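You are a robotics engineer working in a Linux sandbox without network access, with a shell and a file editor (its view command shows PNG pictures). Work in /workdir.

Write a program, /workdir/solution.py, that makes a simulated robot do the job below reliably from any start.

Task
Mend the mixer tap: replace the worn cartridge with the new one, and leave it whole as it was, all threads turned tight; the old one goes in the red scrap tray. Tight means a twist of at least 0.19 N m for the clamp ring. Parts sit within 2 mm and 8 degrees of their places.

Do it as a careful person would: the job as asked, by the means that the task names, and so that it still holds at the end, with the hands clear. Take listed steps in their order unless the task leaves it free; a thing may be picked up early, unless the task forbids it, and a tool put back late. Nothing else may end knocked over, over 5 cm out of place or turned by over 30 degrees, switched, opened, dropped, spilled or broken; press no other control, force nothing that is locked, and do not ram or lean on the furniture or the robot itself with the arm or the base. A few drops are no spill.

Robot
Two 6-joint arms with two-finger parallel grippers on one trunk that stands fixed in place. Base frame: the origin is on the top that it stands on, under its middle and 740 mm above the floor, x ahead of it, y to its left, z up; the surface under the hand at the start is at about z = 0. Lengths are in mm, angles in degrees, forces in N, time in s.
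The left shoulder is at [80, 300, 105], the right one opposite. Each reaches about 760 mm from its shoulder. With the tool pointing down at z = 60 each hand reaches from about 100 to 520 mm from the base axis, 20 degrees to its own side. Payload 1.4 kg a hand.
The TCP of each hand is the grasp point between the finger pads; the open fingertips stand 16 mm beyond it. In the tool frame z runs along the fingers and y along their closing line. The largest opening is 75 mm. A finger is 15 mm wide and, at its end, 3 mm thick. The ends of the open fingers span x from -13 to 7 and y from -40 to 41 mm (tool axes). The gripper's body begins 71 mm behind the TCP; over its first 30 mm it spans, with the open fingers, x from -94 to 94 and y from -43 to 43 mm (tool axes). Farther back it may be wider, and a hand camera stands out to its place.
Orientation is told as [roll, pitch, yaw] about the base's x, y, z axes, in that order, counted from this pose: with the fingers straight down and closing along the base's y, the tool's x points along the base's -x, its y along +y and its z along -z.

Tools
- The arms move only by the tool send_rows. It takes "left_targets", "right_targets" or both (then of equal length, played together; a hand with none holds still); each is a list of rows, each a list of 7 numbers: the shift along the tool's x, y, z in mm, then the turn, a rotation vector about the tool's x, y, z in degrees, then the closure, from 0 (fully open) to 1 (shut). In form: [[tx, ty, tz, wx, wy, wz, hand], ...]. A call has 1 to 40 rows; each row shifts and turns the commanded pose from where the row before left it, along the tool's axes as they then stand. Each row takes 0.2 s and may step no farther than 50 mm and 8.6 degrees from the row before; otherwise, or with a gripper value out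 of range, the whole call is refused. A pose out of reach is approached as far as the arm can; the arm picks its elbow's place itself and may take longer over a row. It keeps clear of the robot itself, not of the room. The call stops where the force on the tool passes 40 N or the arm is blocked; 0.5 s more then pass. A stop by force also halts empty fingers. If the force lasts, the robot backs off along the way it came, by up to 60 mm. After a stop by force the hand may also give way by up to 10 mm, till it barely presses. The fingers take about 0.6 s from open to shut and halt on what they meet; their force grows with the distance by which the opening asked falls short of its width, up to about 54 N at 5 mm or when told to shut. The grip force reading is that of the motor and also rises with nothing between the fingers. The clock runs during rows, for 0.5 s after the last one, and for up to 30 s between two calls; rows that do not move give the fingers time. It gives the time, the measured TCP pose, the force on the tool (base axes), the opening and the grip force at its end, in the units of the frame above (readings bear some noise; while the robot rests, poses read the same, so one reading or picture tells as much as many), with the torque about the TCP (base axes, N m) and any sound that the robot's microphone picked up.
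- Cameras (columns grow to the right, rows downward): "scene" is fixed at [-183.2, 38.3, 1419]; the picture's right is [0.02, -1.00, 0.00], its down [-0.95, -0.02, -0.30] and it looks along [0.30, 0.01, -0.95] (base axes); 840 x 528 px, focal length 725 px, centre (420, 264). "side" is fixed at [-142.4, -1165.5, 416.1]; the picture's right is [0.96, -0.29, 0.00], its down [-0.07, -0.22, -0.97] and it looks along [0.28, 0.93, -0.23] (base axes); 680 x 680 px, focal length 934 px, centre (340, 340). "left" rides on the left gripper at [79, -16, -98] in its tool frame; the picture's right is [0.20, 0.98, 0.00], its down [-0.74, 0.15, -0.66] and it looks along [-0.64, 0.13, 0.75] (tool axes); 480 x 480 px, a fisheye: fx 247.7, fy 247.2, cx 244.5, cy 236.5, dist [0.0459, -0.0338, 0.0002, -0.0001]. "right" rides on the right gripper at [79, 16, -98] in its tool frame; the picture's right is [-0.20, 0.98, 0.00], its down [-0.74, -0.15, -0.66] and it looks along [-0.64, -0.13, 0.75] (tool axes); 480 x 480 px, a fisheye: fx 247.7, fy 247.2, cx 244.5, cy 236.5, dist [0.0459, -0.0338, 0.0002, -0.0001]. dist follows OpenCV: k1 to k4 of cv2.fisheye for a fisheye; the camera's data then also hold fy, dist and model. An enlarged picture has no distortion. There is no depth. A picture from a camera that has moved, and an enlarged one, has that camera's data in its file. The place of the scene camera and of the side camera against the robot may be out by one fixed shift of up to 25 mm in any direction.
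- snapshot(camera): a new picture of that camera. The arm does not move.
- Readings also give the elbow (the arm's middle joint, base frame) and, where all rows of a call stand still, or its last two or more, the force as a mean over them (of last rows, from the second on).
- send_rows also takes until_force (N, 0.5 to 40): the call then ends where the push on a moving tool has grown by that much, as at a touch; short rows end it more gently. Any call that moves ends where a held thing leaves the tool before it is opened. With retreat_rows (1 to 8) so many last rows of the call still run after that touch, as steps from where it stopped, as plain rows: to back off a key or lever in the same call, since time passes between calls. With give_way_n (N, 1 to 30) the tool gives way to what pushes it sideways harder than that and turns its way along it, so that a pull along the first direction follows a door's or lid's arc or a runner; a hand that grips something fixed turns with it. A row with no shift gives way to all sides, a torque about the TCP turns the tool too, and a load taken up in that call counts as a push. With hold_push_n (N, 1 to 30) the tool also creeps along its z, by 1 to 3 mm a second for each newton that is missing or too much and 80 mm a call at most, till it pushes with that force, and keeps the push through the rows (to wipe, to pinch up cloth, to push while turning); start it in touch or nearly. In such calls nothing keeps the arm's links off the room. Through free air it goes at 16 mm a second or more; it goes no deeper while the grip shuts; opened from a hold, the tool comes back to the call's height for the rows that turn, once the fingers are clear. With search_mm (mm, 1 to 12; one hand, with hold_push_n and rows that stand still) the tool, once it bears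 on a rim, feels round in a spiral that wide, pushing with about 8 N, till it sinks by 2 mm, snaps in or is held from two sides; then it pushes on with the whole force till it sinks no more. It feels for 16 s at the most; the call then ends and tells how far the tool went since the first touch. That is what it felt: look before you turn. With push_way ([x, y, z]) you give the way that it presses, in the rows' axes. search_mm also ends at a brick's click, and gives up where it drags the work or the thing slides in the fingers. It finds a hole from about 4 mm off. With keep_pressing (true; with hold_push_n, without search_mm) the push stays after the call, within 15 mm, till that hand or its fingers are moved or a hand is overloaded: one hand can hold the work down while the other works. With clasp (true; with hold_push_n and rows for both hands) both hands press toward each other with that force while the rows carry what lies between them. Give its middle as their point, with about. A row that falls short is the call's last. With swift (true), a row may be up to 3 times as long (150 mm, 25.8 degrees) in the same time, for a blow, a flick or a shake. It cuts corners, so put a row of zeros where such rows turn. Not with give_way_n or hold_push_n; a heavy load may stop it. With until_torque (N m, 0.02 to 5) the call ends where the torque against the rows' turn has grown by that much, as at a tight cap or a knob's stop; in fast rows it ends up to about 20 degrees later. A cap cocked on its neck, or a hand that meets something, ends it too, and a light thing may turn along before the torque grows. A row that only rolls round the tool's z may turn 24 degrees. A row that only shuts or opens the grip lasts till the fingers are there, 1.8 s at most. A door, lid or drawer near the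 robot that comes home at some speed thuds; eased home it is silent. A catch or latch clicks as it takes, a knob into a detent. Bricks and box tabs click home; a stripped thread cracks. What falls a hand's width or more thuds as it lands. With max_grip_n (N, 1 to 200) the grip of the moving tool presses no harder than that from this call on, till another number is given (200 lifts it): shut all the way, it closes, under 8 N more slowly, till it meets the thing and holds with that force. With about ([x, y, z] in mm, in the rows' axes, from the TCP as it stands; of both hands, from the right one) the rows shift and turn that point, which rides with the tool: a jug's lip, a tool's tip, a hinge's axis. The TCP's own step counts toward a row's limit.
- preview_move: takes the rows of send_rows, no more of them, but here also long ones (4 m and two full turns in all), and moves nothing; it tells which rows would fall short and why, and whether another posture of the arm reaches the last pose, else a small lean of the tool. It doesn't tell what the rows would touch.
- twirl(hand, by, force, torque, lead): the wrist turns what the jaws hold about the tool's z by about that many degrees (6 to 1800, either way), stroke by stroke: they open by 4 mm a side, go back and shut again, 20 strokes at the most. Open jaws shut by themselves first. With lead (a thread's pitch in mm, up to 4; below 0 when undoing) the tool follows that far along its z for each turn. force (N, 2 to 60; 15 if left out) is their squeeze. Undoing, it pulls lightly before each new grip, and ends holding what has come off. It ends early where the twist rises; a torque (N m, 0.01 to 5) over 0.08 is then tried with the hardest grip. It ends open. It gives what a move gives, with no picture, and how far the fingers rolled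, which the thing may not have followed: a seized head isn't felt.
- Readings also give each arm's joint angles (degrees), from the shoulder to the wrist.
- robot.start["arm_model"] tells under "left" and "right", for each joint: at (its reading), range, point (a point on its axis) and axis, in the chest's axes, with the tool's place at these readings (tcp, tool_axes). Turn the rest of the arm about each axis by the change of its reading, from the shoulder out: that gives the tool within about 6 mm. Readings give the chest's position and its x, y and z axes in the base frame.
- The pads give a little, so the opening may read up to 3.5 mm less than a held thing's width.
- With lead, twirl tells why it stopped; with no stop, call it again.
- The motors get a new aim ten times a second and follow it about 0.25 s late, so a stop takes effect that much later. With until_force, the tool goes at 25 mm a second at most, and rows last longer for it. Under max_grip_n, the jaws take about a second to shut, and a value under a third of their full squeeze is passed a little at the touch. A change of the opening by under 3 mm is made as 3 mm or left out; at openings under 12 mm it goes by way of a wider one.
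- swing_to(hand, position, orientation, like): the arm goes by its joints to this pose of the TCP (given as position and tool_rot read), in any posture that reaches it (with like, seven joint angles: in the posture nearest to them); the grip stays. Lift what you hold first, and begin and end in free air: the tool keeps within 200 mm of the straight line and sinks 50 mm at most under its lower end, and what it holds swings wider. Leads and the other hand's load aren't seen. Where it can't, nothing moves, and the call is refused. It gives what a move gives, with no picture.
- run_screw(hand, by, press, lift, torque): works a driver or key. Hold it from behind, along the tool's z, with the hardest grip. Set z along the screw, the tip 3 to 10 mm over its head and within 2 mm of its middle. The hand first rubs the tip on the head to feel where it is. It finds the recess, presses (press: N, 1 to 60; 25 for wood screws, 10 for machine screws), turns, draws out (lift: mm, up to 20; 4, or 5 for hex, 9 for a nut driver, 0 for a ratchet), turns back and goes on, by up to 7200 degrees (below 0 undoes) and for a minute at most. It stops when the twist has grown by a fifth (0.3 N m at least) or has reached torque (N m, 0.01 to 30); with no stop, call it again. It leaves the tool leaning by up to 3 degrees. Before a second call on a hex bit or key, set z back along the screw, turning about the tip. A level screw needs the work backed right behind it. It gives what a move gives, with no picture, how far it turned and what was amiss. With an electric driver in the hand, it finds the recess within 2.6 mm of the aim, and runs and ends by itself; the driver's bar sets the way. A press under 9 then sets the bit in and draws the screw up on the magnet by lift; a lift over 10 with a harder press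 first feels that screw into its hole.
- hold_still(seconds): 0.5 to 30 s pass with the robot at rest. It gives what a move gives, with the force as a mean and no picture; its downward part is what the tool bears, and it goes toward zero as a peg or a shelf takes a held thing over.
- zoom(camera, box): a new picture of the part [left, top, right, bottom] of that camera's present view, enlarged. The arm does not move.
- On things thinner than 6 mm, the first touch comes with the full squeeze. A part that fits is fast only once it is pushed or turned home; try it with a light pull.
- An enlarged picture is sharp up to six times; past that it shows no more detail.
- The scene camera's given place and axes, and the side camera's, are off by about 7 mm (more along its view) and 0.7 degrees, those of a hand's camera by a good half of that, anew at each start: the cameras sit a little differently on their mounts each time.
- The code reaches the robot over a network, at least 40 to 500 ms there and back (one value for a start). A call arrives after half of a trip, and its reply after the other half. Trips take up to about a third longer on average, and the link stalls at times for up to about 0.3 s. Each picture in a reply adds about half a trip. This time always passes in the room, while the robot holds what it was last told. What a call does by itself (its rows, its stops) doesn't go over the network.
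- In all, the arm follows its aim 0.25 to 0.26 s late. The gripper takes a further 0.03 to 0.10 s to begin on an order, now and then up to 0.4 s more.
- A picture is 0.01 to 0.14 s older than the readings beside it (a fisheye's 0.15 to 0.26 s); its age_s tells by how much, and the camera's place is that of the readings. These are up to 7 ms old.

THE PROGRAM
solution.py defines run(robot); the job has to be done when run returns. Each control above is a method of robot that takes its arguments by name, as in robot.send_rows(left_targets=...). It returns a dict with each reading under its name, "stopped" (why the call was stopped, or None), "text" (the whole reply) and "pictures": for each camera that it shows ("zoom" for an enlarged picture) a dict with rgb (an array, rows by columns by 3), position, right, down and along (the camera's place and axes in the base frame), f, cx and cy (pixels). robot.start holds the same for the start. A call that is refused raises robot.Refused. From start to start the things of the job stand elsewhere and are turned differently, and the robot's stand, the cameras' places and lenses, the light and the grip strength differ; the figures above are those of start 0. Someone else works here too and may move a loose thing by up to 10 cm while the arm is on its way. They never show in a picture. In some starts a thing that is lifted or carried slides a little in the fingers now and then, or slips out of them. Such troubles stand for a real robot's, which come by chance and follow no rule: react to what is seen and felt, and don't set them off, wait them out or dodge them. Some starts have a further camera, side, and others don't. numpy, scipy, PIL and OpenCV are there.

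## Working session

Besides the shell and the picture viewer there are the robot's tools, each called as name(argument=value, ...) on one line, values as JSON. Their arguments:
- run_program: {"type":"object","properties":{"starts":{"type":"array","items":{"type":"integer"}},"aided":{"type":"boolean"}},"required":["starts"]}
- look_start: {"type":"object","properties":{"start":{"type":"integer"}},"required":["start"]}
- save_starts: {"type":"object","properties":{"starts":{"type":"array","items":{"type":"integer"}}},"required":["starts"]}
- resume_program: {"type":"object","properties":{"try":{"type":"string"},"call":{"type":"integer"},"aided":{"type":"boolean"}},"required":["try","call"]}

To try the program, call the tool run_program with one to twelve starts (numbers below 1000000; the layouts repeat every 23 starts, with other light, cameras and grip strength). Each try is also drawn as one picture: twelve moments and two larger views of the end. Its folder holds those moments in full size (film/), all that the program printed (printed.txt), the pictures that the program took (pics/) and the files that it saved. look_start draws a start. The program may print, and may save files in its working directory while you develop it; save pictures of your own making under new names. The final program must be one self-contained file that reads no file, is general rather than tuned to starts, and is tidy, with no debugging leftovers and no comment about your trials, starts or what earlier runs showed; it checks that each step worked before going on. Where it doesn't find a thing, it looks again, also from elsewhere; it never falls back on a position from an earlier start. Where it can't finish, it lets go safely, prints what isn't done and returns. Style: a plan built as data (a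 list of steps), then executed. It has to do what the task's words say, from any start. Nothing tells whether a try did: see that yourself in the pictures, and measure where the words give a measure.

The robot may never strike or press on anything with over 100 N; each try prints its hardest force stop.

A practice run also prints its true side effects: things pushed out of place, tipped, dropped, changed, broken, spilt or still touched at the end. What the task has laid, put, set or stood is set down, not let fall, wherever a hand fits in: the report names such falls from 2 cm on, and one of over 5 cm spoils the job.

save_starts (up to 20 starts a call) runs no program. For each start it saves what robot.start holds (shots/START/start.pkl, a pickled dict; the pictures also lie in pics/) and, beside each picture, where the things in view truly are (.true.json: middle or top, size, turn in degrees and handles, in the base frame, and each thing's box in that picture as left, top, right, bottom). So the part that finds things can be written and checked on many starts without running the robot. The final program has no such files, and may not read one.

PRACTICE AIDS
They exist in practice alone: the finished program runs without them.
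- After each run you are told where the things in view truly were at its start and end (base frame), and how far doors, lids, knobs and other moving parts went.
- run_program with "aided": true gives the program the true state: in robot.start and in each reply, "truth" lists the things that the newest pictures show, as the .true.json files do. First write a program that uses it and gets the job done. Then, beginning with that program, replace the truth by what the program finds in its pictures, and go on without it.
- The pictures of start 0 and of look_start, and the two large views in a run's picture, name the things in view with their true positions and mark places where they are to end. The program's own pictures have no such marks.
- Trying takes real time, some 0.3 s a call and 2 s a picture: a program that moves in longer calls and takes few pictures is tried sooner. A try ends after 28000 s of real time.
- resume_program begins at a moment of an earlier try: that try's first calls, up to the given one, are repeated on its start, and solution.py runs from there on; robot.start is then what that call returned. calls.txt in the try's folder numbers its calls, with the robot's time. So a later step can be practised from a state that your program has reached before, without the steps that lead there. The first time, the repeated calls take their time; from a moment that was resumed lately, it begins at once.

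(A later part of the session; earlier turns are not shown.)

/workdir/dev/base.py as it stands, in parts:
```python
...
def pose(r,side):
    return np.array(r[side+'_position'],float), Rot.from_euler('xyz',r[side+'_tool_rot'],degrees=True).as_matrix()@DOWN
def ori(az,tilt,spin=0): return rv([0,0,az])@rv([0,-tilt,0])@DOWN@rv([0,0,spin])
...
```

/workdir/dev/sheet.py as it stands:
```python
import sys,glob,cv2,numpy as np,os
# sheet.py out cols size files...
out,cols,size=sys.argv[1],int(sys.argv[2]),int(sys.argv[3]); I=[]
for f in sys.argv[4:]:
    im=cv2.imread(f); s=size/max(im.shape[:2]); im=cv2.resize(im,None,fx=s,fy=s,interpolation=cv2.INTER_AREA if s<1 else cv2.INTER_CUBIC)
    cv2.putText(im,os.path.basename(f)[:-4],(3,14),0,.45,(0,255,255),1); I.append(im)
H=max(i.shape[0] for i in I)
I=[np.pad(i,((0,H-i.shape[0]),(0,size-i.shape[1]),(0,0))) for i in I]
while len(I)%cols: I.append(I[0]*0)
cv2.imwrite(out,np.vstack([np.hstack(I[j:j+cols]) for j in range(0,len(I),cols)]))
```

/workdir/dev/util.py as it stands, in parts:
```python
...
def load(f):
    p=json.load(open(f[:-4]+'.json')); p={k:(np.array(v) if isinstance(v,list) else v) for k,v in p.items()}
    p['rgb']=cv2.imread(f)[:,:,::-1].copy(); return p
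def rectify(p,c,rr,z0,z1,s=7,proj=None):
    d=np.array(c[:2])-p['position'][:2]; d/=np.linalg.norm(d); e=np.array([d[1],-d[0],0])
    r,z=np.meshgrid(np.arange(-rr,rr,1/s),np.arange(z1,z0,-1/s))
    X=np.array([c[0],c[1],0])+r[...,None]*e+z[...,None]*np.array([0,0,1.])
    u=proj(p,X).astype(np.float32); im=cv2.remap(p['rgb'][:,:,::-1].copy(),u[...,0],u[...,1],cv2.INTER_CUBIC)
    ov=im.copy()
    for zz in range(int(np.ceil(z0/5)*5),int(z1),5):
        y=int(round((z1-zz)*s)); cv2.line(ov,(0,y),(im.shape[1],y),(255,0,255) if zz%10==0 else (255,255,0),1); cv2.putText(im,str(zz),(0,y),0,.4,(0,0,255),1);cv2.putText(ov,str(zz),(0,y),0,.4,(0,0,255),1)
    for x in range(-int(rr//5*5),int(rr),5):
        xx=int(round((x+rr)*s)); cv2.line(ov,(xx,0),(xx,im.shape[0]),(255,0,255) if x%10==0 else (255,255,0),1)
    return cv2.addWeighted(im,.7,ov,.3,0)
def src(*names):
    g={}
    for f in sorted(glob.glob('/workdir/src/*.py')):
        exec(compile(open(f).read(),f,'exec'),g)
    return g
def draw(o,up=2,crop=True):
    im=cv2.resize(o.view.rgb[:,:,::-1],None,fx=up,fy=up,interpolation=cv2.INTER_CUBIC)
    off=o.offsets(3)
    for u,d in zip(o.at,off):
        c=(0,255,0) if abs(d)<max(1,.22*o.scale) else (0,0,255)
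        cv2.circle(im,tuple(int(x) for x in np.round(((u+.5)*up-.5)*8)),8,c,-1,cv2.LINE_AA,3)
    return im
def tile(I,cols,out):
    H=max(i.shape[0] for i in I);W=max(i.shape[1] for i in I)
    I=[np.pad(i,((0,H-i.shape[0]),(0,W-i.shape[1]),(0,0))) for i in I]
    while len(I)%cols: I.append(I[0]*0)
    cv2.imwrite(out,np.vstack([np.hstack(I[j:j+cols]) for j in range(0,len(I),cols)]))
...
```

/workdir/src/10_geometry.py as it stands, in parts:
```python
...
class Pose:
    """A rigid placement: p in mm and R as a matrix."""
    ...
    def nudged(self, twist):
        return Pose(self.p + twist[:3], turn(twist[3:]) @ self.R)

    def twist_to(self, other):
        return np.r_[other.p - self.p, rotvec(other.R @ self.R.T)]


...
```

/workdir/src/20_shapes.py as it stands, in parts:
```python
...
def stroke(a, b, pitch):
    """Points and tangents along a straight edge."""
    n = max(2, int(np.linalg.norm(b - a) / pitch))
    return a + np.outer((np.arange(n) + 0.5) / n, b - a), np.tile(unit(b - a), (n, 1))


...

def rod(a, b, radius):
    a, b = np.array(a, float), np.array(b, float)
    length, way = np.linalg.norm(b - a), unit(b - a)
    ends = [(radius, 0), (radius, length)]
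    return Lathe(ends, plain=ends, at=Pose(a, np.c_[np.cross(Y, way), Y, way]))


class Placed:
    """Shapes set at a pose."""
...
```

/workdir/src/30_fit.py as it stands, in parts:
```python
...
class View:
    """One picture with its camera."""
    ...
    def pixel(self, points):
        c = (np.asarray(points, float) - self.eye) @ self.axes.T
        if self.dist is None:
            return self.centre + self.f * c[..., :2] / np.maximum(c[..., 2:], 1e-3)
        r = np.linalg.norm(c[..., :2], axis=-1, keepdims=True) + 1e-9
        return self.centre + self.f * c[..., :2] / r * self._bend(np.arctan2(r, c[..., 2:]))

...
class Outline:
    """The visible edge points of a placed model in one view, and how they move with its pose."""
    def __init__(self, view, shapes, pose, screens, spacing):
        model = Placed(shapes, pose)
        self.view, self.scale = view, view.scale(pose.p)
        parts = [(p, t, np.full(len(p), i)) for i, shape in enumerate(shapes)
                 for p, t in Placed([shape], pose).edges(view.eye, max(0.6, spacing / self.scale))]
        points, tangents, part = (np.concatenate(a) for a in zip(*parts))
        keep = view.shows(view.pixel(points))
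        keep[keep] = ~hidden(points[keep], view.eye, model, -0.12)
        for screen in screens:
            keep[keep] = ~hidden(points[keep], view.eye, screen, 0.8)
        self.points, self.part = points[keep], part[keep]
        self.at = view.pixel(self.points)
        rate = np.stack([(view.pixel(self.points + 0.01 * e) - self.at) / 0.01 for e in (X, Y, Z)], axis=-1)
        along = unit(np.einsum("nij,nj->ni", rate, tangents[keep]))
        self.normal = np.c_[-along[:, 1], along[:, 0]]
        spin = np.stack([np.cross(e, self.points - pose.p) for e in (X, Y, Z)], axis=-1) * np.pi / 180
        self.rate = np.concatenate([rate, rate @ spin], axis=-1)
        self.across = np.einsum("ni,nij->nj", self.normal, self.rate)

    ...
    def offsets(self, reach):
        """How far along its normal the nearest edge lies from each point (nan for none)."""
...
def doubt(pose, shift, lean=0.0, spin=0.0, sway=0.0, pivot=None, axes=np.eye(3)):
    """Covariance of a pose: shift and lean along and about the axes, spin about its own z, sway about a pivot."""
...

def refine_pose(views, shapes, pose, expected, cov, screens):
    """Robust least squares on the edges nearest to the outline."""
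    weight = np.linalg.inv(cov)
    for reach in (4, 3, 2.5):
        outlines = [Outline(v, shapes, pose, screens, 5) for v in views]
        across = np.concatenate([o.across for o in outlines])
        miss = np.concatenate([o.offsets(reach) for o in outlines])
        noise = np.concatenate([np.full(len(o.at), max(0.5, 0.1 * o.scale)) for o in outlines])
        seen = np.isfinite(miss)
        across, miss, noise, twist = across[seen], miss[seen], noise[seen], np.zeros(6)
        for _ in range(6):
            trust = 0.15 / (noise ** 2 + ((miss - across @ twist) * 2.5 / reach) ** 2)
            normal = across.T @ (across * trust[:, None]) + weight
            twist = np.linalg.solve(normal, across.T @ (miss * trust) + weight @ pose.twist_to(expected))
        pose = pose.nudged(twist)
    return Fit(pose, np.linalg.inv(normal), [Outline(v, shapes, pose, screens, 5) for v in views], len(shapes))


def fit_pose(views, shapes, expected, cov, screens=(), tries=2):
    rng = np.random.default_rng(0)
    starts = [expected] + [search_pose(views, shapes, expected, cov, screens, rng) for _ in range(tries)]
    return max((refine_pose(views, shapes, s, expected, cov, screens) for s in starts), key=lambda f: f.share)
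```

run_program(starts=[1,3,7,8,10,12,15,21], aided=true)

```text
start 1: the program ran to its end; ended at 42 s after 27 calls; force stops 0; side effects: none; picture: runs/007_start1/film.png
truly, at the start (base frame, mm): mixer tap body middle [288.0, -99.0, 58.0], turned -113.0 degrees; new cartridge middle [250.0, -369.0, 38.0], turned 150.0 degrees; dome cover middle [313.0, -110.0, 113.0], turned -113.0 degrees; tap lever middle [288.0, -99.0, 146.0], turned -113.0 degrees; scrap top [332.0, -273.0, 12.0], turned 170.0 degrees; red scrap tray middle [332.0, -273.0, 22.0], turned 170.0 degrees; mixer tap board middle [337.0, -162.0, 12.0], turned -90.0 degrees; mixer tap leaflet middle [613.0, 204.0, 133.0], turned -92.0 degrees; green t-shirt middle [361.0, -652.0, 32.0], its own corners (two of the hem, then the upper outer ends) [[365.0, -731.0, 1.0], [357.0, -659.0, 1.0], [459.0, -603.0, 1.0], [284.0, -707.0, 1.0]], the middle of its top edge [383.0, -568.0, 5.0], 20% lying open
truly, at the end (base frame, mm): mixer tap body middle [288.0, -99.0, 58.0], turned -113.0 degrees; new cartridge middle [250.0, -369.0, 38.0], turned 150.0 degrees; dome cover middle [313.0, -110.0, 113.0], turned -113.0 degrees; tap lever middle [288.0, -99.0, 146.0], turned -113.0 degrees; scrap top [332.0, -273.0, 12.0], turned 170.0 degrees; red scrap tray middle [332.0, -273.0, 22.0], turned 170.0 degrees; mixer tap board middle [337.0, -162.0, 12.0], turned -90.0 degrees; green t-shirt middle [361.0, -652.0, 32.0], its own corners (two of the hem, then the upper outer ends) [[365.0, -731.0, 1.0], [357.0, -659.0, 1.0], [459.0, -603.0, 1.0], [284.0, -707.0, 1.0]], the middle of its top edge [383.0, -568.0, 5.0], 20% lying open; mixer tap leaflet middle [613.0, 204.0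, 133.0], turned -92.0 degrees
 4.3 [233.0, 329.2, 149.5] [-0.2, -0.3, 0.1] F [1.0, -0.7, 1.5] T [0.04, -0.03, 0.02] w 74.9 0.1 q [-7.9, -11.6, 0.0, 109.4, 82.0, 89.7, -7.8] 
 7.2 [232.8, 329.2, 149.4] [-0.1, -0.2, 0.0] F [1.8, 0.4, 0.4] T [-0.01, 0.0, 0.0] w 41.1 0.1 q [-7.8, -11.6, 0.0, 109.4, 82.0, 89.8, -7.7] 
 12.4 [233.8, -329.0, 150.4] [0.1, -0.3, -0.2] F [1.4, 0.0, 0.9] T [0.02, -0.04, -0.01] w 74.9 0.0 q [-7.7, -11.4, 0.0, 109.0, 82.1, 89.9, -7.4] 
 15.3 [233.2, -329.0, 150.3] [0.1, -0.4, -0.3] F [1.2, -0.1, 0.4] T [-0.04, -0.01, 0.0] w 41.1 0.1 q [-7.8, -11.6, 0.0, 109.2, 82.1, 89.9, -7.5] 
 21.1 [311.4, -113.7, 199.2] [-1.0, -20.7, 36.8] F [-2.3, -1.3, -2.2] T [-0.02, 0.03, 0.0] w 74.9 0.1 q [37.1, 1.6, 0.0, 86.0, 71.8, 91.1, 0.2] 
 25.7 [316.3, -106.8, 193.0] [10.9, -11.7, -7.7] F [-1.8, 0.1, -0.6] T [0.04, -0.04, 0.03] w 74.9 0.0 q [31.5, 5.0, 0.0, 83.8, 75.2, 88.8, 38.2] 
 31.8 [313.0, -109.9, 186.6] [-9.3, -10.5, 81.5] F [0.6, 0.9, 0.3] T [0.0, 0.0, -0.03] w 74.9 0.2 q [42.3, 5.6, 0.0, 84.4, 76.0, 90.7, -38.4]

start 3: the program ran to its end; ended at 29 s after 27 calls; force stops 0; side effects: none; picture: runs/007_start3/film.png
truly, at the start (base frame, mm): mixer tap body middle [234.0, -146.0, 58.0], turned -60.0 degrees; new cartridge middle [260.0, -344.0, 38.0], turned 84.0 degrees; dome cover middle [257.0, -132.0, 113.0], turned -60.0 degrees; tap lever middle [234.0, -146.0, 146.0], turned -60.0 degrees; scrap top [371.0, -378.0, 12.0], turned -83.0 degrees; red scrap tray middle [371.0, -378.0, 22.0], turned -83.0 degrees; mixer tap board middle [309.0, -189.0, 12.0], turned -83.0 degrees; mixer tap leaflet middle [607.0, 167.0, 133.0], turned -89.0 degrees; green t-shirt middle [361.0, -702.0, 32.0], its own corners (two of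 the hem, then the upper outer ends) [[365.0, -781.0, 1.0], [357.0, -709.0, 1.0], [459.0, -653.0, 1.0], [284.0, -757.0, 1.0]], the middle of its top edge [383.0, -618.0, 5.0], 20% lying open
truly, at the end (base frame, mm): mixer tap body middle [234.0, -146.0, 58.0], turned -60.0 degrees; new cartridge middle [260.0, -344.0, 38.0], turned 84.0 degrees; dome cover middle [257.0, -132.0, 113.0], turned -60.0 degrees; tap lever middle [234.0, -146.0, 146.0], turned -60.0 degrees; scrap top [371.0, -378.0, 12.0], turned -83.0 degrees; red scrap tray middle [371.0, -378.0, 22.0], turned -83.0 degrees; mixer tap board middle [309.0, -189.0, 12.0], turned -83.0 degrees; green t-shirt middle [361.0, -702.0, 32.0], its own corners (two of the hem, then the upper outer ends) [[365.0, -781.0, 1.0], [357.0, -709.0, 1.0], [459.0, -653.0, 1.0], [284.0, -757.0, 1.0]], the middle of its top edge [383.0, -618.0, 5.0], 20% lying open; mixer tap leaflet middle [607.0, 167.0, 133.0], turned -89.0 degrees
 3.8 [233.9, 328.4, 150.9] [-0.1, -0.5, 0.3] F [2.5, 0.2, 0.7] T [-0.01, -0.04, 0.03] w 74.9 0.0 q [-7.6, -11.6, 0.0, 109.0, 82.1, 89.9, -7.3] 
 5.7 [233.8, 328.5, 150.8] [-0.1, -0.5, 0.2] F [0.6, -0.3, 0.2] T [-0.01, -0.07, 0.01] w 40.9 0.1 q [-7.6, -11.6, 0.0, 109.0, 82.1, 89.8, -7.4] 
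 9.6 [233.0, -327.7, 150.9] [0.0, -0.2, -0.1] F [1.5, 0.8, 0.8] T [0.02, -0.03, -0.02] w 74.9 0.0 q [-7.3, -11.5, 0.0, 109.0, 82.3, 89.9, -7.2] 
 11.4 [232.1, -328.2, 151.2] [0.1, -0.5, -0.3] F [0.7, -0.4, 0.7] T [0.01, -0.04, -0.07] w 40.9 0.1 q [-7.6, -12.0, 0.0, 109.2, 82.3, 89.9, -7.2] 
 15.8 [259.4, -134.7, 197.0] [-0.8, -20.5, 40.4] F [-0.5, -1.7, -2.2] T [0.0, 0.05, -0.02] w 74.9 0.1 q [40.2, -9.9, 0.0, 97.0, 72.4, 90.8, -0.1] 
 18.6 [258.7, -130.2, 192.8] [11.0, -12.0, -4.6] F [-1.0, -0.1, -0.2] T [-0.01, -0.04, 0.03] w 74.9 0.1 q [33.8, -8.0, 0.0, 96.6, 75.3, 88.7, 37.5] 
 22.7 [257.9, -129.7, 189.6] [-9.7, -10.9, 85.1] F [1.0, 0.9, 1.0] T [0.02, 0.02, -0.02] w 74.9 0.1 q [47.3, -6.7, 0.0, 96.0, 76.2, 91.2, -37.0]

start 7: the program ran to its end; ended at 38 s after 27 calls; force stops 0; side effects: none; picture: runs/007_start7/film.png
truly, at the start (base frame, mm): mixer tap body middle [322.0, -148.0, 58.0], turned -92.0 degrees; new cartridge middle [249.0, -277.0, 38.0], turned 145.0 degrees; dome cover middle [350.0, -149.0, 113.0], turned -92.0 degrees; tap lever middle [322.0, -148.0, 146.0], turned -92.0 degrees; scrap top [349.0, -368.0, 12.0], turned -87.0 degrees; red scrap tray middle [349.0, -368.0, 22.0], turned -87.0 degrees; mixer tap board middle [298.0, -175.0, 12.0], turned -87.0 degrees; mixer tap leaflet middle [634.0, 157.0, 133.0], turned -89.0 degrees; green t-shirt middle [361.0, -702.0, 32.0], its own corners (two of the hem, then the upper outer ends) [[365.0, -781.0, 1.0], [357.0, -709.0, 1.0], [459.0, -653.0, 1.0], [284.0, -757.0, 1.0]], the middle of its top edge [383.0, -618.0, 5.0], 20% lying open
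truly, at the end (base frame, mm): mixer tap body middle [322.0, -148.0, 58.0], turned -92.0 degrees; new cartridge middle [249.0, -277.0, 38.0], turned 145.0 degrees; dome cover middle [350.0, -149.0, 113.0], turned -92.0 degrees; tap lever middle [322.0, -148.0, 146.0], turned -92.0 degrees; scrap top [349.0, -368.0, 12.0], turned -87.0 degrees; mixer tap board middle [298.0, -175.0, 12.0], turned -87.0 degrees; red scrap tray middle [349.0, -368.0, 22.0], turned -87.0 degrees; mixer tap leaflet middle [634.0, 157.0, 133.0], turned -89.0 degrees; green t-shirt middle [361.0, -702.0, 32.0], its own corners (two of the hem, then the upper outer ends) [[365.0, -781.0, 1.0], [357.0, -709.0, 1.0], [459.0, -653.0, 1.0], [284.0, -757.0, 1.0]], the middle of its top edge [383.0, -618.0, 5.0], 20% lying open
 4.2 [234.6, 329.1, 149.9] [-0.2, 0.0, 0.1] F [0.3, -0.2, 0.5] T [0.01, -0.02, 0.03] w 75.0 0.0 q [-7.7, -11.0, 0.0, 108.9, 82.1, 89.8, -7.7] 
 6.9 [233.6, 329.1, 150.2] [-0.1, -0.3, 0.1] F [2.0, -0.9, 0.8] T [0.03, -0.02, -0.01] w 41.0 0.0 q [-7.7, -11.4, 0.0, 109.1, 82.1, 89.8, -7.7] 
 11.8 [236.8, -326.0, 151.0] [0.1, -0.3, -0.3] F [1.7, 0.6, 1.3] T [0.04, -0.03, -0.02] w 75.0 0.1 q [-6.9, -10.8, 0.0, 108.4, 82.2, 89.9, -6.6] 
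 14.6 [234.7, -326.6, 150.7] [0.1, -0.3, 0.1] F [1.8, 0.0, 0.9] T [0.02, -0.04, -0.02] w 41.0 0.2 q [-7.0, -11.3, 0.0, 108.8, 82.2, 89.9, -7.1] 
 19.9 [350.1, -150.0, 201.8] [-0.5, -21.0, 27.2] F [-1.2, -0.8, -1.1] T [0.04, -0.02, 0.0] w 75.0 0.0 q [27.6, 4.4, 0.0, 82.4, 72.3, 90.6, 0.4] 
 24.2 [351.8, -146.9, 192.6] [11.1, -11.6, -17.6] F [-0.4, 0.0, 0.4] T [0.0, -0.06, 0.02] w 75.0 0.0 q [22.3, 6.9, 0.0, 81.9, 75.3, 88.8, 38.9] 
 30.0 [349.7, -149.4, 184.9] [-9.1, -10.3, 72.2] F [2.2, 1.4, 1.0] T [-0.03, 0.04, -0.03] w 75.0 0.1 q [32.6, 8.0, 0.0, 82.1, 76.3, 90.5, -38.9]

start 8: the program ran to its end; ended at 31 s after 27 calls; force stops 0; side effects: none; picture: runs/007_start8/film.png
truly, at the start (base frame, mm): mixer tap body middle [293.0, -163.0, 58.0], turned -86.0 degrees; new cartridge middle [262.0, -312.0, 38.0], turned 149.0 degrees; dome cover middle [321.0, -161.0, 113.0], turned -86.0 degrees; tap lever middle [293.0, -163.0, 146.0], turned -86.0 degrees; scrap top [370.0, -344.0, 12.0], turned -87.0 degrees; red scrap tray middle [370.0, -344.0, 22.0], turned -87.0 degrees; mixer tap board middle [321.0, -151.0, 12.0], turned -87.0 degrees; mixer tap leaflet middle [612.0, 267.0, 133.0], turned -88.0 degrees; green t-shirt middle [361.0, -602.0, 32.0], its own corners (two of the hem, then the upper outer ends) [[365.0, -681.0, 1.0], [357.0, -609.0, 1.0], [459.0, -553.0, 1.0], [284.0, -657.0, 1.0]], the middle of its top edge [383.0, -518.0, 5.0], 20% lying open; water purifier board middle [310.0, -30.0, -168.0], turned -90.0 degrees; cotton buds box middle [205.0, 228.0, -276.0], turned 90.0 degrees
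truly, at the end (base frame, mm): mixer tap body middle [293.0, -163.0, 58.0], turned -86.0 degrees; new cartridge middle [262.0, -312.0, 38.0], turned 149.0 degrees; dome cover middle [321.0, -161.0, 113.0], turned -86.0 degrees; tap lever middle [293.0, -163.0, 146.0], turned -86.0 degrees; scrap top [370.0, -344.0, 12.0], turned -87.0 degrees; red scrap tray middle [370.0, -344.0, 22.0], turned -87.0 degrees; mixer tap board middle [321.0, -151.0, 12.0], turned -87.0 degrees; green t-shirt middle [361.0, -602.0, 32.0], its own corners (two of the hem, then the upper outer ends) [[365.0, -681.0, 1.0], [357.0, -609.0, 1.0], [459.0, -553.0, 1.0], [284.0, -657.0, 1.0]], the middle of its top edge [383.0, -518.0, 5.0], 20% lying open; mixer tap leaflet middle [612.0, 267.0, 133.0], turned -88.0 degrees; water purifier board middle [310.0, -30.0, -168.0], turned -90.0 degrees; cotton buds box middle [205.0, 228.0, -276.0], turned 90.0 degrees
 3.9 [233.7, 327.7, 151.7] [-0.2, -0.6, 0.5] F [0.6, -0.7, 0.4] T [-0.03, -0.03, 0.04] w 74.9 0.1 q [-7.6, -11.7, 0.0, 108.9, 82.3, 89.8, -7.0] 
 5.9 [232.7, 327.9, 151.9] [-0.1, -0.7, 0.4] F [0.9, -0.8, 0.7] T [0.01, -0.01, 0.01] w 41.0 0.0 q [-7.6, -12.0, 0.0, 109.1, 82.2, 89.8, -7.1] 
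 10.3 [232.4, -329.3, 148.6] [0.2, -0.2, -0.2] F [0.9, 0.0, 0.6] T [0.01, -0.02, -0.02] w 74.9 0.1 q [-7.9, -11.6, 0.0, 109.6, 81.9, 89.8, -7.7] 
 12.3 [232.4, -329.5, 148.8] [0.1, -0.3, -0.1] F [1.8, 0.1, 0.7] T [-0.01, -0.05, -0.03] w 41.0 0.0 q [-7.9, -11.7, 0.0, 109.6, 81.8, 89.9, -7.7] 
 16.7 [320.4, -164.0, 201.4] [-0.5, -20.8, 27.9] F [-0.9, -1.2, -1.4] T [0.02, 0.02, 0.04] w 74.9 0.0 q [27.8, -2.7, 0.0, 89.6, 72.2, 90.4, -0.1] 
 19.8 [327.6, -156.5, 194.8] [11.3, -12.4, -17.1] F [-0.3, 0.1, 1.0] T [-0.04, -0.01, -0.01] w 74.9 0.1 q [22.5, 0.6, 0.0, 88.1, 74.6, 89.0, 38.5] 
 24.3 [320.3, -161.8, 185.2] [-8.6, -10.3, 72.3] F [0.9, 0.8, 1.1] T [0.0, 0.01, -0.05] w 74.9 0.2 q [33.4, 1.4, 0.0, 89.1, 76.2, 90.3, -38.1]

start 10: the program ran to its end; ended at 37 s after 27 calls; force stops 0; side effects: none; picture: runs/007_start10/film.png
truly, at the start (base frame, mm): mixer tap body middle [291.0, -182.0, 58.0], turned -56.0 degrees; new cartridge middle [226.0, -429.0, 38.0], turned 4.0 degrees; dome cover middle [314.0, -167.0, 113.0], turned -56.0 degrees; tap lever middle [291.0, -182.0, 146.0], turned -56.0 degrees; scrap top [352.0, -405.0, 12.0], turned -91.0 degrees; red scrap tray middle [352.0, -405.0, 22.0], turned -91.0 degrees; mixer tap board middle [314.0, -210.0, 12.0], turned -91.0 degrees; mixer tap leaflet middle [629.0, 159.0, 133.0], turned -95.0 degrees; green t-shirt middle [361.0, -702.0, 32.0], its own corners (two of the hem, then the upper outer ends) [[365.0, -781.0, 1.0], [357.0, -709.0, 1.0], [459.0, -653.0, 1.0], [284.0, -757.0, 1.0]], the middle of its top edge [383.0, -618.0, 5.0], 20% lying open
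truly, at the end (base frame, mm): mixer tap body middle [291.0, -182.0, 58.0], turned -56.0 degrees; new cartridge middle [226.0, -429.0, 38.0], turned 4.0 degrees; dome cover middle [314.0, -167.0, 113.0], turned -56.0 degrees; tap lever middle [291.0, -182.0, 146.0], turned -56.0 degrees; scrap top [352.0, -405.0, 12.0], turned -91.0 degrees; red scrap tray middle [352.0, -405.0, 22.0], turned -91.0 degrees; mixer tap board middle [314.0, -210.0, 12.0], turned -91.0 degrees; green t-shirt middle [361.0, -702.0, 32.0], its own corners (two of the hem, then the upper outer ends) [[365.0, -781.0, 1.0], [357.0, -709.0, 1.0], [459.0, -653.0, 1.0], [284.0, -757.0, 1.0]], the middle of its top edge [383.0, -618.0, 5.0], 20% lying open; mixer tap leaflet middle [629.0, 159.0, 133.0], turned -95.0 degrees
 4.1 [233.3, 328.5, 149.4] [-0.2, -0.2, 0.1] F [2.0, -0.6, 0.7] T [0.0, -0.02, -0.01] w 74.9 0.1 q [-7.6, -11.5, 0.0, 109.3, 82.0, 89.8, -7.6] 
 6.5 [232.3, 328.4, 149.3] [-0.2, 0.0, 0.1] F [1.6, -1.6, 0.6] T [-0.03, -0.02, 0.02] w 41.0 0.0 q [-7.7, -11.5, 0.0, 109.4, 82.1, 89.8, -7.6] 
 11.2 [233.0, -329.7, 150.3] [0.0, -0.4, -0.4] F [1.9, -0.2, 0.3] T [0.02, -0.03, -0.03] w 74.9 0.1 q [-7.9, -11.6, 0.0, 109.2, 82.1, 89.9, -7.5] 
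 13.7 [232.8, -329.8, 150.2] [0.0, -0.4, -0.2] F [0.6, 0.2, 0.5] T [0.03, 0.03, 0.0] w 41.0 0.0 q [-7.9, -11.6, 0.0, 109.2, 82.1, 89.9, -7.7] 
 18.5 [312.4, -168.4, 199.6] [-0.5, -20.9, 27.3] F [-1.2, -0.8, -1.6] T [0.02, -0.01, 0.01] w 74.9 0.0 q [27.8, -4.8, 0.0, 92.0, 71.8, 90.6, 0.5] 
 22.5 [319.1, -165.3, 194.0] [11.1, -11.7, -17.3] F [0.0, -0.4, 0.2] T [-0.03, -0.03, 0.06] w 74.9 0.1 q [21.3, -1.3, 0.0, 90.2, 75.1, 88.5, 37.7] 
 27.8 [313.6, -166.3, 185.7] [-9.3, -10.1, 72.4] F [1.3, 0.5, 1.6] T [0.03, 0.0, -0.06] w 74.9 0.0 q [33.8, -0.8, 0.0, 91.3, 75.8, 91.1, -37.9]

start 12: the program ran to its end; ended at 35 s after 27 calls; force stops 0; side effects: none; picture: runs/007_start12/film.png
truly, at the start (base frame, mm): mixer tap body middle [250.0, -122.0, 58.0], turned -76.0 degrees; new cartridge middle [266.0, -271.0, 38.0], turned 100.0 degrees; dome cover middle [276.0, -116.0, 113.0], turned -76.0 degrees; tap lever middle [250.0, -122.0, 146.0], turned -76.0 degrees; scrap top [347.0, -364.0, 12.0], turned -93.0 degrees; red scrap tray middle [347.0, -364.0, 22.0], turned -93.0 degrees; mixer tap board middle [317.0, -167.0, 12.0], turned -93.0 degrees; mixer tap leaflet middle [657.0, 262.0, 133.0], turned -91.0 degrees; green t-shirt middle [361.0, -602.0, 32.0], its own corners (two of the hem, then the upper outer ends) [[365.0, -681.0, 1.0], [357.0, -609.0, 1.0], [459.0, -553.0, 1.0], [284.0, -657.0, 1.0]], the middle of its top edge [383.0, -518.0, 5.0], 20% lying open; water purifier board middle [310.0, -30.0, -168.0], turned -90.0 degrees
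truly, at the end (base frame, mm): mixer tap body middle [250.0, -122.0, 58.0], turned -76.0 degrees; new cartridge middle [266.0, -271.0, 38.0], turned 100.0 degrees; dome cover middle [276.0, -116.0, 113.0], turned -76.0 degrees; tap lever middle [250.0, -122.0, 146.0], turned -76.0 degrees; scrap top [347.0, -364.0, 12.0], turned -93.0 degrees; red scrap tray middle [347.0, -364.0, 22.0], turned -93.0 degrees; mixer tap board middle [317.0, -167.0, 12.0], turned -93.0 degrees; green t-shirt middle [361.0, -602.0, 32.0], its own corners (two of the hem, then the upper outer ends) [[365.0, -681.0, 1.0], [357.0, -609.0, 1.0], [459.0, -553.0, 1.0], [284.0, -657.0, 1.0]], the middle of its top edge [383.0, -518.0, 5.0], 20% lying open; water purifier board middle [310.0, -30.0, -168.0], turned -90.0 degrees; mixer tap leaflet middle [657.0, 262.0, 133.0], turned -91.0 degrees
 4.1 [233.3, 326.8, 150.2] [-0.3, -0.2, 0.1] F [1.4, -1.3, 0.0] T [-0.05, 0.0, 0.03] w 74.9 0.1 q [-7.3, -11.5, 0.0, 109.2, 82.2, 89.7, -7.2] 
 6.6 [232.9, 326.8, 150.2] [-0.3, -0.1, 0.2] F [1.2, -0.5, 0.7] T [0.0, -0.01, -0.01] w 41.0 0.0 q [-7.3, -11.5, 0.0, 109.2, 82.2, 89.7, -7.2] 
 11.2 [234.7, -329.1, 150.9] [0.1, -0.4, 0.1] F [0.2, 1.1, 0.9] T [0.04, -0.05, 0.01] w 74.9 0.1 q [-7.6, -11.4, 0.0, 108.8, 82.1, 89.8, -7.8] 
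 13.7 [233.5, -329.1, 150.3] [0.2, -0.2, 0.1] F [1.4, 0.5, 0.1] T [0.01, -0.01, -0.01] w 41.0 0.1 q [-7.8, -11.4, 0.0, 109.0, 82.1, 89.8, -7.9] 
 18.7 [274.1, -119.3, 197.5] [-0.8, -20.5, 39.7] F [-1.1, -1.6, -1.4] T [0.04, 0.03, -0.02] w 74.9 0.1 q [40.7, -5.4, 0.0, 93.0, 71.9, 91.1, 0.9] 
 22.6 [279.6, -112.5, 192.4] [10.9, -11.6, -4.3] F [-0.1, 0.0, -0.2] T [-0.02, 0.0, -0.02] w 74.9 0.0 q [34.3, -1.9, 0.0, 91.0, 75.0, 88.6, 37.7] 
 27.8 [276.8, -116.1, 187.0] [-9.4, -10.6, 85.1] F [1.5, 0.8, 0.5] T [0.01, 0.02, -0.01] w 74.9 0.0 q [46.2, -1.6, 0.0, 91.8, 75.7, 90.7, -38.1]

start 15: the program ran to its end; ended at 32 s after 27 calls; force stops 0; side effects: none; picture: runs/007_start15/film.png
truly, at the start (base frame, mm): mixer tap body middle [325.0, -110.0, 58.0], turned -73.0 degrees; new cartridge middle [263.0, -264.0, 38.0], turned 3.0 degrees; dome cover middle [351.0, -102.0, 113.0], turned -73.0 degrees; tap lever middle [325.0, -110.0, 146.0], turned -73.0 degrees; scrap top [362.0, -323.0, 12.0], turned -93.0 degrees; red scrap tray middle [362.0, -323.0, 22.0], turned -93.0 degrees; mixer tap board middle [332.0, -127.0, 12.0], turned -93.0 degrees; mixer tap leaflet middle [630.0, 213.0, 133.0], turned -94.0 degrees; green t-shirt middle [361.0, -652.0, 32.0], its own corners (two of the hem, then the upper outer ends) [[365.0, -731.0, 1.0], [357.0, -659.0, 1.0], [459.0, -603.0, 1.0], [284.0, -707.0, 1.0]], the middle of its top edge [383.0, -568.0, 5.0], 20% lying open
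truly, at the end (base frame, mm): mixer tap body middle [325.0, -110.0, 58.0], turned -73.0 degrees; new cartridge middle [263.0, -264.0, 38.0], turned 3.0 degrees; dome cover middle [351.0, -102.0, 113.0], turned -73.0 degrees; tap lever middle [325.0, -110.0, 146.0], turned -73.0 degrees; scrap top [362.0, -323.0, 12.0], turned -93.0 degrees; red scrap tray middle [362.0, -323.0, 22.0], turned -93.0 degrees; mixer tap board middle [332.0, -127.0, 12.0], turned -93.0 degrees; green t-shirt middle [361.0, -652.0, 32.0], its own corners (two of the hem, then the upper outer ends) [[365.0, -731.0, 1.0], [357.0, -659.0, 1.0], [459.0, -603.0, 1.0], [284.0, -707.0, 1.0]], the middle of its top edge [383.0, -568.0, 5.0], 20% lying open; mixer tap leaflet middle [630.0, 213.0, 133.0], turned -94.0 degrees
 3.9 [233.5, 327.7, 151.0] [-0.1, -0.2, 0.1] F [1.8, 0.3, 0.2] T [-0.04, -0.03, 0.04] w 75.0 0.1 q [-7.4, -11.4, 0.0, 108.8, 82.4, 89.9, -7.3] 
 6.1 [232.0, 328.5, 151.0] [-0.1, -0.3, 0.2] F [2.1, 0.8, 0.1] T [0.0, -0.02, 0.02] w 41.0 0.1 q [-7.7, -11.8, 0.0, 109.2, 82.3, 89.9, -7.4] 
 10.3 [232.8, -327.9, 150.1] [0.2, -0.1, -0.2] F [1.7, 0.3, 0.7] T [0.05, -0.05, -0.03] w 75.0 0.2 q [-7.5, -11.4, 0.0, 109.1, 82.2, 89.8, -7.3] 
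 12.5 [232.8, -328.2, 150.5] [0.2, -0.3, -0.2] F [1.1, 0.6, 0.9] T [0.03, -0.03, -0.02] w 41.0 0.1 q [-7.6, -11.7, 0.0, 109.2, 82.2, 89.8, -7.4] 
 17.5 [351.1, -105.3, 202.1] [-1.0, -21.5, 34.3] F [-0.7, -1.0, -0.5] T [0.0, -0.03, -0.02] w 75.0 0.1 q [34.3, 9.2, 0.0, 77.0, 72.3, 91.0, 0.0] 
 20.8 [351.5, -99.9, 193.4] [10.5, -11.3, -10.5] F [-2.6, -0.9, -1.7] T [-0.04, -0.07, 0.03] w 75.0 0.1 q [29.6, 13.1, 0.0, 74.2, 77.3, 89.1, 39.1] 
 25.5 [351.3, -101.2, 184.8] [-9.0, -10.4, 78.7] F [2.1, 0.8, 0.4] T [0.03, 0.0, -0.03] w 75.0 0.1 q [39.0, 14.1, 0.0, 74.8, 77.5, 90.4, -38.9]

start 21: the program ran to its end; ended at 31 s after 27 calls; force stops 0; side effects: none; picture: runs/007_start21/film.png
truly, at the start (base frame, mm): mixer tap body middle [269.0, -124.0, 58.0], turned -76.0 degrees; new cartridge middle [265.0, -301.0, 38.0], turned -18.0 degrees; dome cover middle [296.0, -117.0, 113.0], turned -76.0 degrees; tap lever middle [269.0, -124.0, 146.0], turned -76.0 degrees; scrap top [362.0, -341.0, 12.0], turned -89.0 degrees; red scrap tray middle [362.0, -341.0, 22.0], turned -89.0 degrees; mixer tap board middle [319.0, -147.0, 12.0], turned -89.0 degrees; mixer tap leaflet middle [656.0, 213.0, 133.0], turned -94.0 degrees; green t-shirt middle [361.0, -652.0, 32.0], its own corners (two of the hem, then the upper outer ends) [[365.0, -731.0, 1.0], [357.0, -659.0, 1.0], [459.0, -603.0, 1.0], [284.0, -707.0, 1.0]], the middle of its top edge [383.0, -568.0, 5.0], 20% lying open
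truly, at the end (base frame, mm): mixer tap body middle [269.0, -124.0, 58.0], turned -76.0 degrees; new cartridge middle [265.0, -301.0, 38.0], turned -18.0 degrees; dome cover middle [296.0, -117.0, 113.0], turned -76.0 degrees; tap lever middle [269.0, -124.0, 146.0], turned -76.0 degrees; worn cartridge middle [296.0, -117.0, 116.0], turned -76.0 degrees; scrap top [362.0, -341.0, 12.0], turned -89.0 degrees; red scrap tray middle [362.0, -341.0, 22.0], turned -89.0 degrees; mixer tap board middle [319.0, -147.0, 12.0], turned -89.0 degrees; green t-shirt middle [361.0, -652.0, 32.0], its own corners (two of the hem, then the upper outer ends) [[365.0, -731.0, 1.0], [357.0, -659.0, 1.0], [459.0, -603.0, 1.0], [284.0, -707.0, 1.0]], the middle of its top edge [383.0, -568.0, 5.0], 20% lying open; mixer tap leaflet middle [656.0, 213.0, 133.0], turned -94.0 degrees
 3.9 [234.2, 329.2, 149.6] [-0.1, -0.4, 0.4] F [1.1, -0.7, 0.5] T [0.01, -0.04, 0.02] w 74.9 0.0 q [-7.8, -11.4, 0.0, 109.1, 81.9, 89.8, -7.5] 
 6.0 [233.8, 329.1, 149.6] [-0.1, -0.3, 0.2] F [-0.3, 0.1, 0.5] T [-0.01, -0.02, 0.04] w 41.0 0.1 q [-7.8, -11.4, 0.0, 109.2, 81.9, 89.8, -7.6] 
 10.2 [232.5, -329.3, 149.9] [0.3, -0.3, -0.2] F [1.5, -0.2, 0.0] T [0.0, -0.01, -0.01] w 74.9 0.0 q [-8.0, -11.7, 0.0, 109.3, 82.1, 89.7, -7.8] 
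 12.3 [231.9, -329.5, 150.0] [0.3, -0.2, -0.3] F [0.0, 0.6, 1.5] T [-0.01, -0.06, -0.02] w 41.0 0.1 q [-8.1, -11.7, 0.0, 109.4, 82.1, 89.7, -7.8] 
 16.9 [293.6, -121.4, 200.1] [-0.5, -20.4, 37.4] F [-0.8, -0.8, -1.7] T [0.01, 0.01, 0.0] w 74.9 0.1 q [37.7, -2.3, 0.0, 89.5, 72.3, 90.6, 0.3] 
 20.2 [300.2, -112.4, 192.2] [11.1, -12.2, -6.8] F [-1.0, -0.9, -1.0] T [-0.01, -0.03, 0.05] w 74.9 0.1 q [32.3, 1.0, 0.0, 88.3, 74.3, 88.9, 38.0] 
 24.8 [296.3, -115.4, 188.0] [-9.2, -10.8, 82.1] F [1.7, 1.2, 0.6] T [0.02, 0.04, 0.01] w 74.9 0.0 q [43.5, 1.8, 0.0, 88.1, 76.0, 90.6, -37.9]
```

```bash
cd /workdir; ls runs; ls runs/007*
```

```text
003_start0
004_start0
005_start6
006_start6
007_start1
007_start10
007_start12
007_start15
007_start21
007_start3
007_start7
007_start8
runs/007_start1:
calls.txt
film
film.png
log.pkl
pics
printed.txt
solution.py

runs/007_start10:
calls.txt
film
film.png
log.pkl
pics
printed.txt
solution.py

runs/007_start12:
calls.txt
film
film.png
log.pkl
pics
printed.txt
solution.py

runs/007_start15:
calls.txt
film
film.png
log.pkl
pics
printed.txt
solution.py

runs/007_start21:
calls.txt
film
film.png
log.pkl
pics
printed.txt
solution.py

runs/007_start3:
calls.txt
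film
film.png
log.pkl
pics
printed.txt
solution.py

runs/007_start7:
calls.txt
film
film.png
log.pkl
pics
printed.txt
solution.py

runs/007_start8:
calls.txt
film
film.png
log.pkl
pics
printed.txt
solution.py
```

```bash
cd /workdir
python3 -c "
import sys;sys.path.insert(0,'dev')
from util import *
I=[]
for s in (3,10):
  L=pickle.load(open(f'runs/007_start{s}/log.pkl','rb'))
  for l in L[:4]:
    I.append(l[3]['rgb'][:,:,::-1]); print(l[3]['f'],l[3]['cx'],l[3]['cy'])
tile(I,4,'v/a.png')
"
```

```text
442.6 227.0 226.9
442.6 227.0 226.9
442.6 227.0 226.9
442.6 227.0 226.9
442.6 227.0 226.9
442.6 227.0 226.9
442.6 227.0 226.9
442.6 227.0 226.9
```

View /workdir/v/a.png

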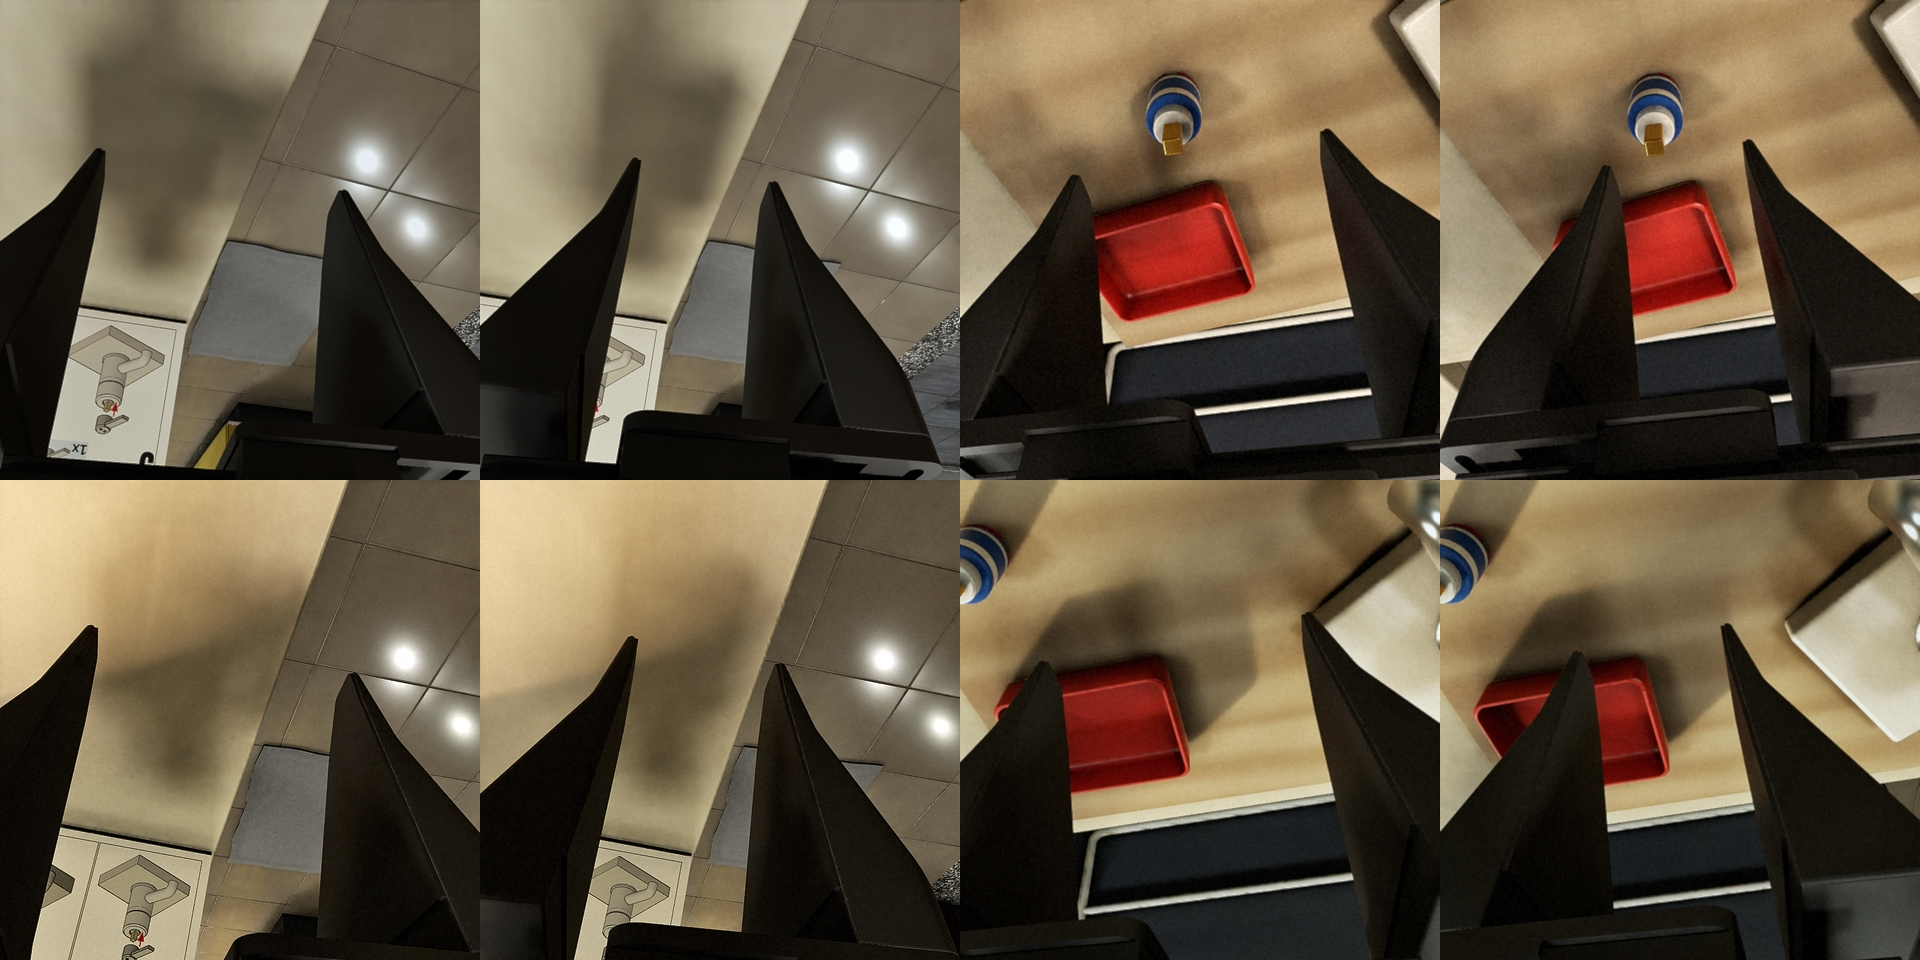

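```bash
cd /workdir; python3 - <<'EOF'
s=open('src/20_shapes.py').read()
s=s.replace('''def rod(a, b, radius):''','''class Finger:
    """A gripper finger in the tool frame; sections are (z, far x, near x, thickness) from the root to the tip."""

    def __init__(self, sections, side, width):
        self.sections, self.side, self.pad = np.array(sections, float), side, width / 2

    def edges(self, eye, pitch):
        z, far, near, thick = self.sections[1:].T
        inner = np.c_[far, np.full(len(z), self.side * self.pad), z]
        outer = np.c_[near, self.side * (self.pad + thick), z]
        corners = [*inner, np.r_[near[-1], inner[-1, 1:]], *outer[::-1]]
        return [stroke(a, b, pitch) for a, b in zip(corners, corners[1:])]

    def holds(self, points, margin):
        if margin < 0:
            return np.zeros(points.shape[:-1], bool)
        x, y, z = points[..., 0], points[..., 1] * self.side - self.pad, points[..., 2]
        far, near, thick = (np.interp(z, self.sections[:, 0], self.sections[:, k]) for k in (1, 2, 3))
        return ((z < self.sections[-1, 0] + margin) & (z > self.sections[0, 0])
                & (x > far - margin) & (x < near + margin) & (y > -margin) & (y < thick + margin))


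def rod(a, b, radius):''')
open('src/20_shapes.py','w').write(s)
s=open('src/30_fit.py').read()
s=s.replace("self.points, self.part = points[keep], part[keep]","self.points, self.part, self.keep = points[keep], part[keep], keep")
open('src/30_fit.py','w').write(s)
EOF
cat > dev/geofit.py <<'EOF'
from util import *
globals().update(src())
def geofit(make,par,sig,cases,iters=6,reaches=None,verbose=True):
    """cases: dicts(views(list of (view,key)), pose, expected, cov, screens); make(par,key)->shapes"""
    names=list(par); p0=dict(par); par=dict(par)
    for it in range(iters):
        reach=(reaches or [8,6,4,3,3,3,3,3,3,3])[it]
        H=np.diag([1/sig.get(n,2.)**2 for n in names]); g=H@np.array([p0[n]-par[n] for n in names]); back=[]; sh=[]
        for c in cases:
            A=[];B=[];m=[];nz=[]
            for v,key in c['views']:
                shapes=make(par,key); o=Outline(v,shapes,c['pose'],c.get('screens',()),5)
                if not len(o.at): continue
                pitch=max(.6,5/o.scale); miss=o.offsets(reach); ok=np.isfinite(miss)
                def pts(s): return np.concatenate([p for x in s for p,t in Placed([x],c['pose']).edges(v.eye,pitch)])
                base=pts(shapes); G=np.zeros((len(o.at),len(names)))
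                for j,n in enumerate(names):
                    q=dict(par); q[n]+=1e-3; P=pts(make(q,key))
                    if P.shape==base.shape: G[:,j]=((v.pixel(P[o.keep])-o.at)*o.normal).sum(1)/1e-3
                A.append(o.across[ok]);B.append(G[ok]);m.append(miss[ok]);nz.append(np.full(ok.sum(),max(.5,.1*o.scale))); sh.append(np.mean(np.abs(miss)<max(1,.22*o.scale)))
            A,B,m,nz=map(np.concatenate,(A,B,m,nz)); w=.15/(nz**2+(m*2.5/reach)**2)
            W=np.linalg.inv(c['cov']); Haa=A.T@(A*w[:,None])+W; Hab=A.T@(B*w[:,None]); ga=A.T@(m*w)+W@c['pose'].twist_to(c['expected'])
            S=np.linalg.solve(Haa,np.c_[Hab,ga]); H+=B.T@(B*w[:,None])-Hab.T@S[:,:-1]; g+=B.T@(m*w)-Hab.T@S[:,-1]; back.append(S)
        d=np.linalg.solve(H,g)
        for n,x in zip(names,d): par[n]+=x
        for c,S in zip(cases,back): c['pose']=c['pose'].nudged(S[:,-1]-S[:,:-1]@d)
        if verbose: print(it,'share %.3f'%np.mean(sh))
    sd=np.sqrt(np.diag(np.linalg.inv(H)))
    print(', '.join('%s=%.2f(%.2f)'%(n,par[n],s) for n,s in zip(names,sd)))
    return par
def toolpose(r,side): return Pose(r[side+'_position'],Rotation.from_euler('xyz',r[side+'_tool_rot'],degrees=True).as_matrix()@np.diag([-1.,1,-1]))
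def in_frame(pic,T):
    q=dict(pic); q['position']=T.inv(pic['position'])
    for k in ('right','down','along'): q[k]=T.R.T@pic[k]
    return q
EOF
cat > dev/t2.py <<'EOF'
from geofit import *
par=dict(zt=16,fa0=-8,ne0=2,t0=2.5,z1=2,fa1=-15,ne1=7,t1=6,fa2=-30,ne2=17,t2=17,pad=0)
def make(p,w): 
    S=[(-75,-50,30,35),(-25,p['fa2'],p['ne2'],p['t2']),(p['z1'],p['fa1'],p['ne1'],p['t1']),(p['zt'],p['fa0'],p['ne0'],p['t0'])]
    return [Finger(S,s,w+2*p['pad']) for s in (1,-1)]
cases=[]
for s in (1,3,7,8,10,12,15,21):
    L=pickle.load(open(f'runs/007_start{s}/log.pkl','rb'))
    for k in (0,2):
        side=L[k][1]
        vs=[(View(in_frame(l[3],toolpose(l[2],side))),l[2][side+'_grip_width']) for l in L[k:k+2]]
        if s==1: print(vs[0][0].eye)
        cov=doubt(Pose(),2.4,sway=.25,pivot=vs[0][0].eye)
        f=fit_pose([vs[0][0]],make(par,vs[0][1]),Pose(),cov)
        cases.append(dict(views=vs,pose=f.pose,expected=Pose(),cov=cov))
par=geofit(make,par,dict(pad=.5,zt=1,fa1=5,fa2=10,ne2=10,t2=10,z1=5,t1=4,ne1=4,fa0=4,ne0=4),cases,12,[16,14,12,10,8,6,5,4,3,3,3,3])
for c in cases: print(Pose().twist_to(c['pose']))
tile([draw(Outline(v,make(par,w),c['pose'],(),5),1) for c in cases[2:4]+cases[8:10] for v,w in c['views']],4,'v/a.png')
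EOF
python3 dev/t2.py
```

```text
[ 78.92 -16.   -97.76]
[ 78.25  16.7  -97.88]
0 share 0.316
1 share 0.395
2 share 0.469
3 share 0.506
4 share 0.535
5 share 0.557
6 share 0.578
7 share 0.592
8 share 0.605
9 share 0.603
10 share 0.609
11 share 0.611
zt=17.19(0.53), fa0=-7.65(0.62), ne0=3.91(0.60), t0=2.67(0.07), z1=-1.77(0.57), fa1=-22.71(0.63), ne1=4.92(0.61), t1=5.50(0.09), fa2=-37.03(0.69), ne2=20.15(0.69), t2=9.38(0.49), pad=0.29(0.03)
[-2.01  5.08  5.05 -0.41  0.16  0.02]
[-1.08  1.68 -0.82  0.16 -0.04 -0.3 ]
[-2.04 -0.12  2.29 -0.04  0.16  0.31]
[ 2.73  4.52  2.41  0.08  0.19 -0.09]
[-0.57 -2.63 -4.8  -0.16 -0.22  0.16]
[-3.02  4.28  4.8   0.11  0.   -0.04]
[ 7.95  0.37 -7.6  -0.3   0.38 -0.05]
[-1.81 -2.83  4.88  0.14  0.2  -0.07]
[ 3.78 -1.26 -4.51 -0.48 -0.34  0.48]
[ 7.27 -2.16 -4.91  0.54 -0.02 -0.23]
[-1.95  3.21 -1.1  -0.44 -0.07  0.3 ]
[-1.87  1.08  0.67  0.05  0.33 -0.44]
[-0.15  0.4   3.95 -0.68  0.07  0.22]
[-1.29 -4.58  1.85  0.69 -0.37 -0.5 ]
[-1.86  0.82  2.72 -0.14  0.07  0.37]
[-6.87  0.87  0.1   0.57 -0.35 -0.53]
```

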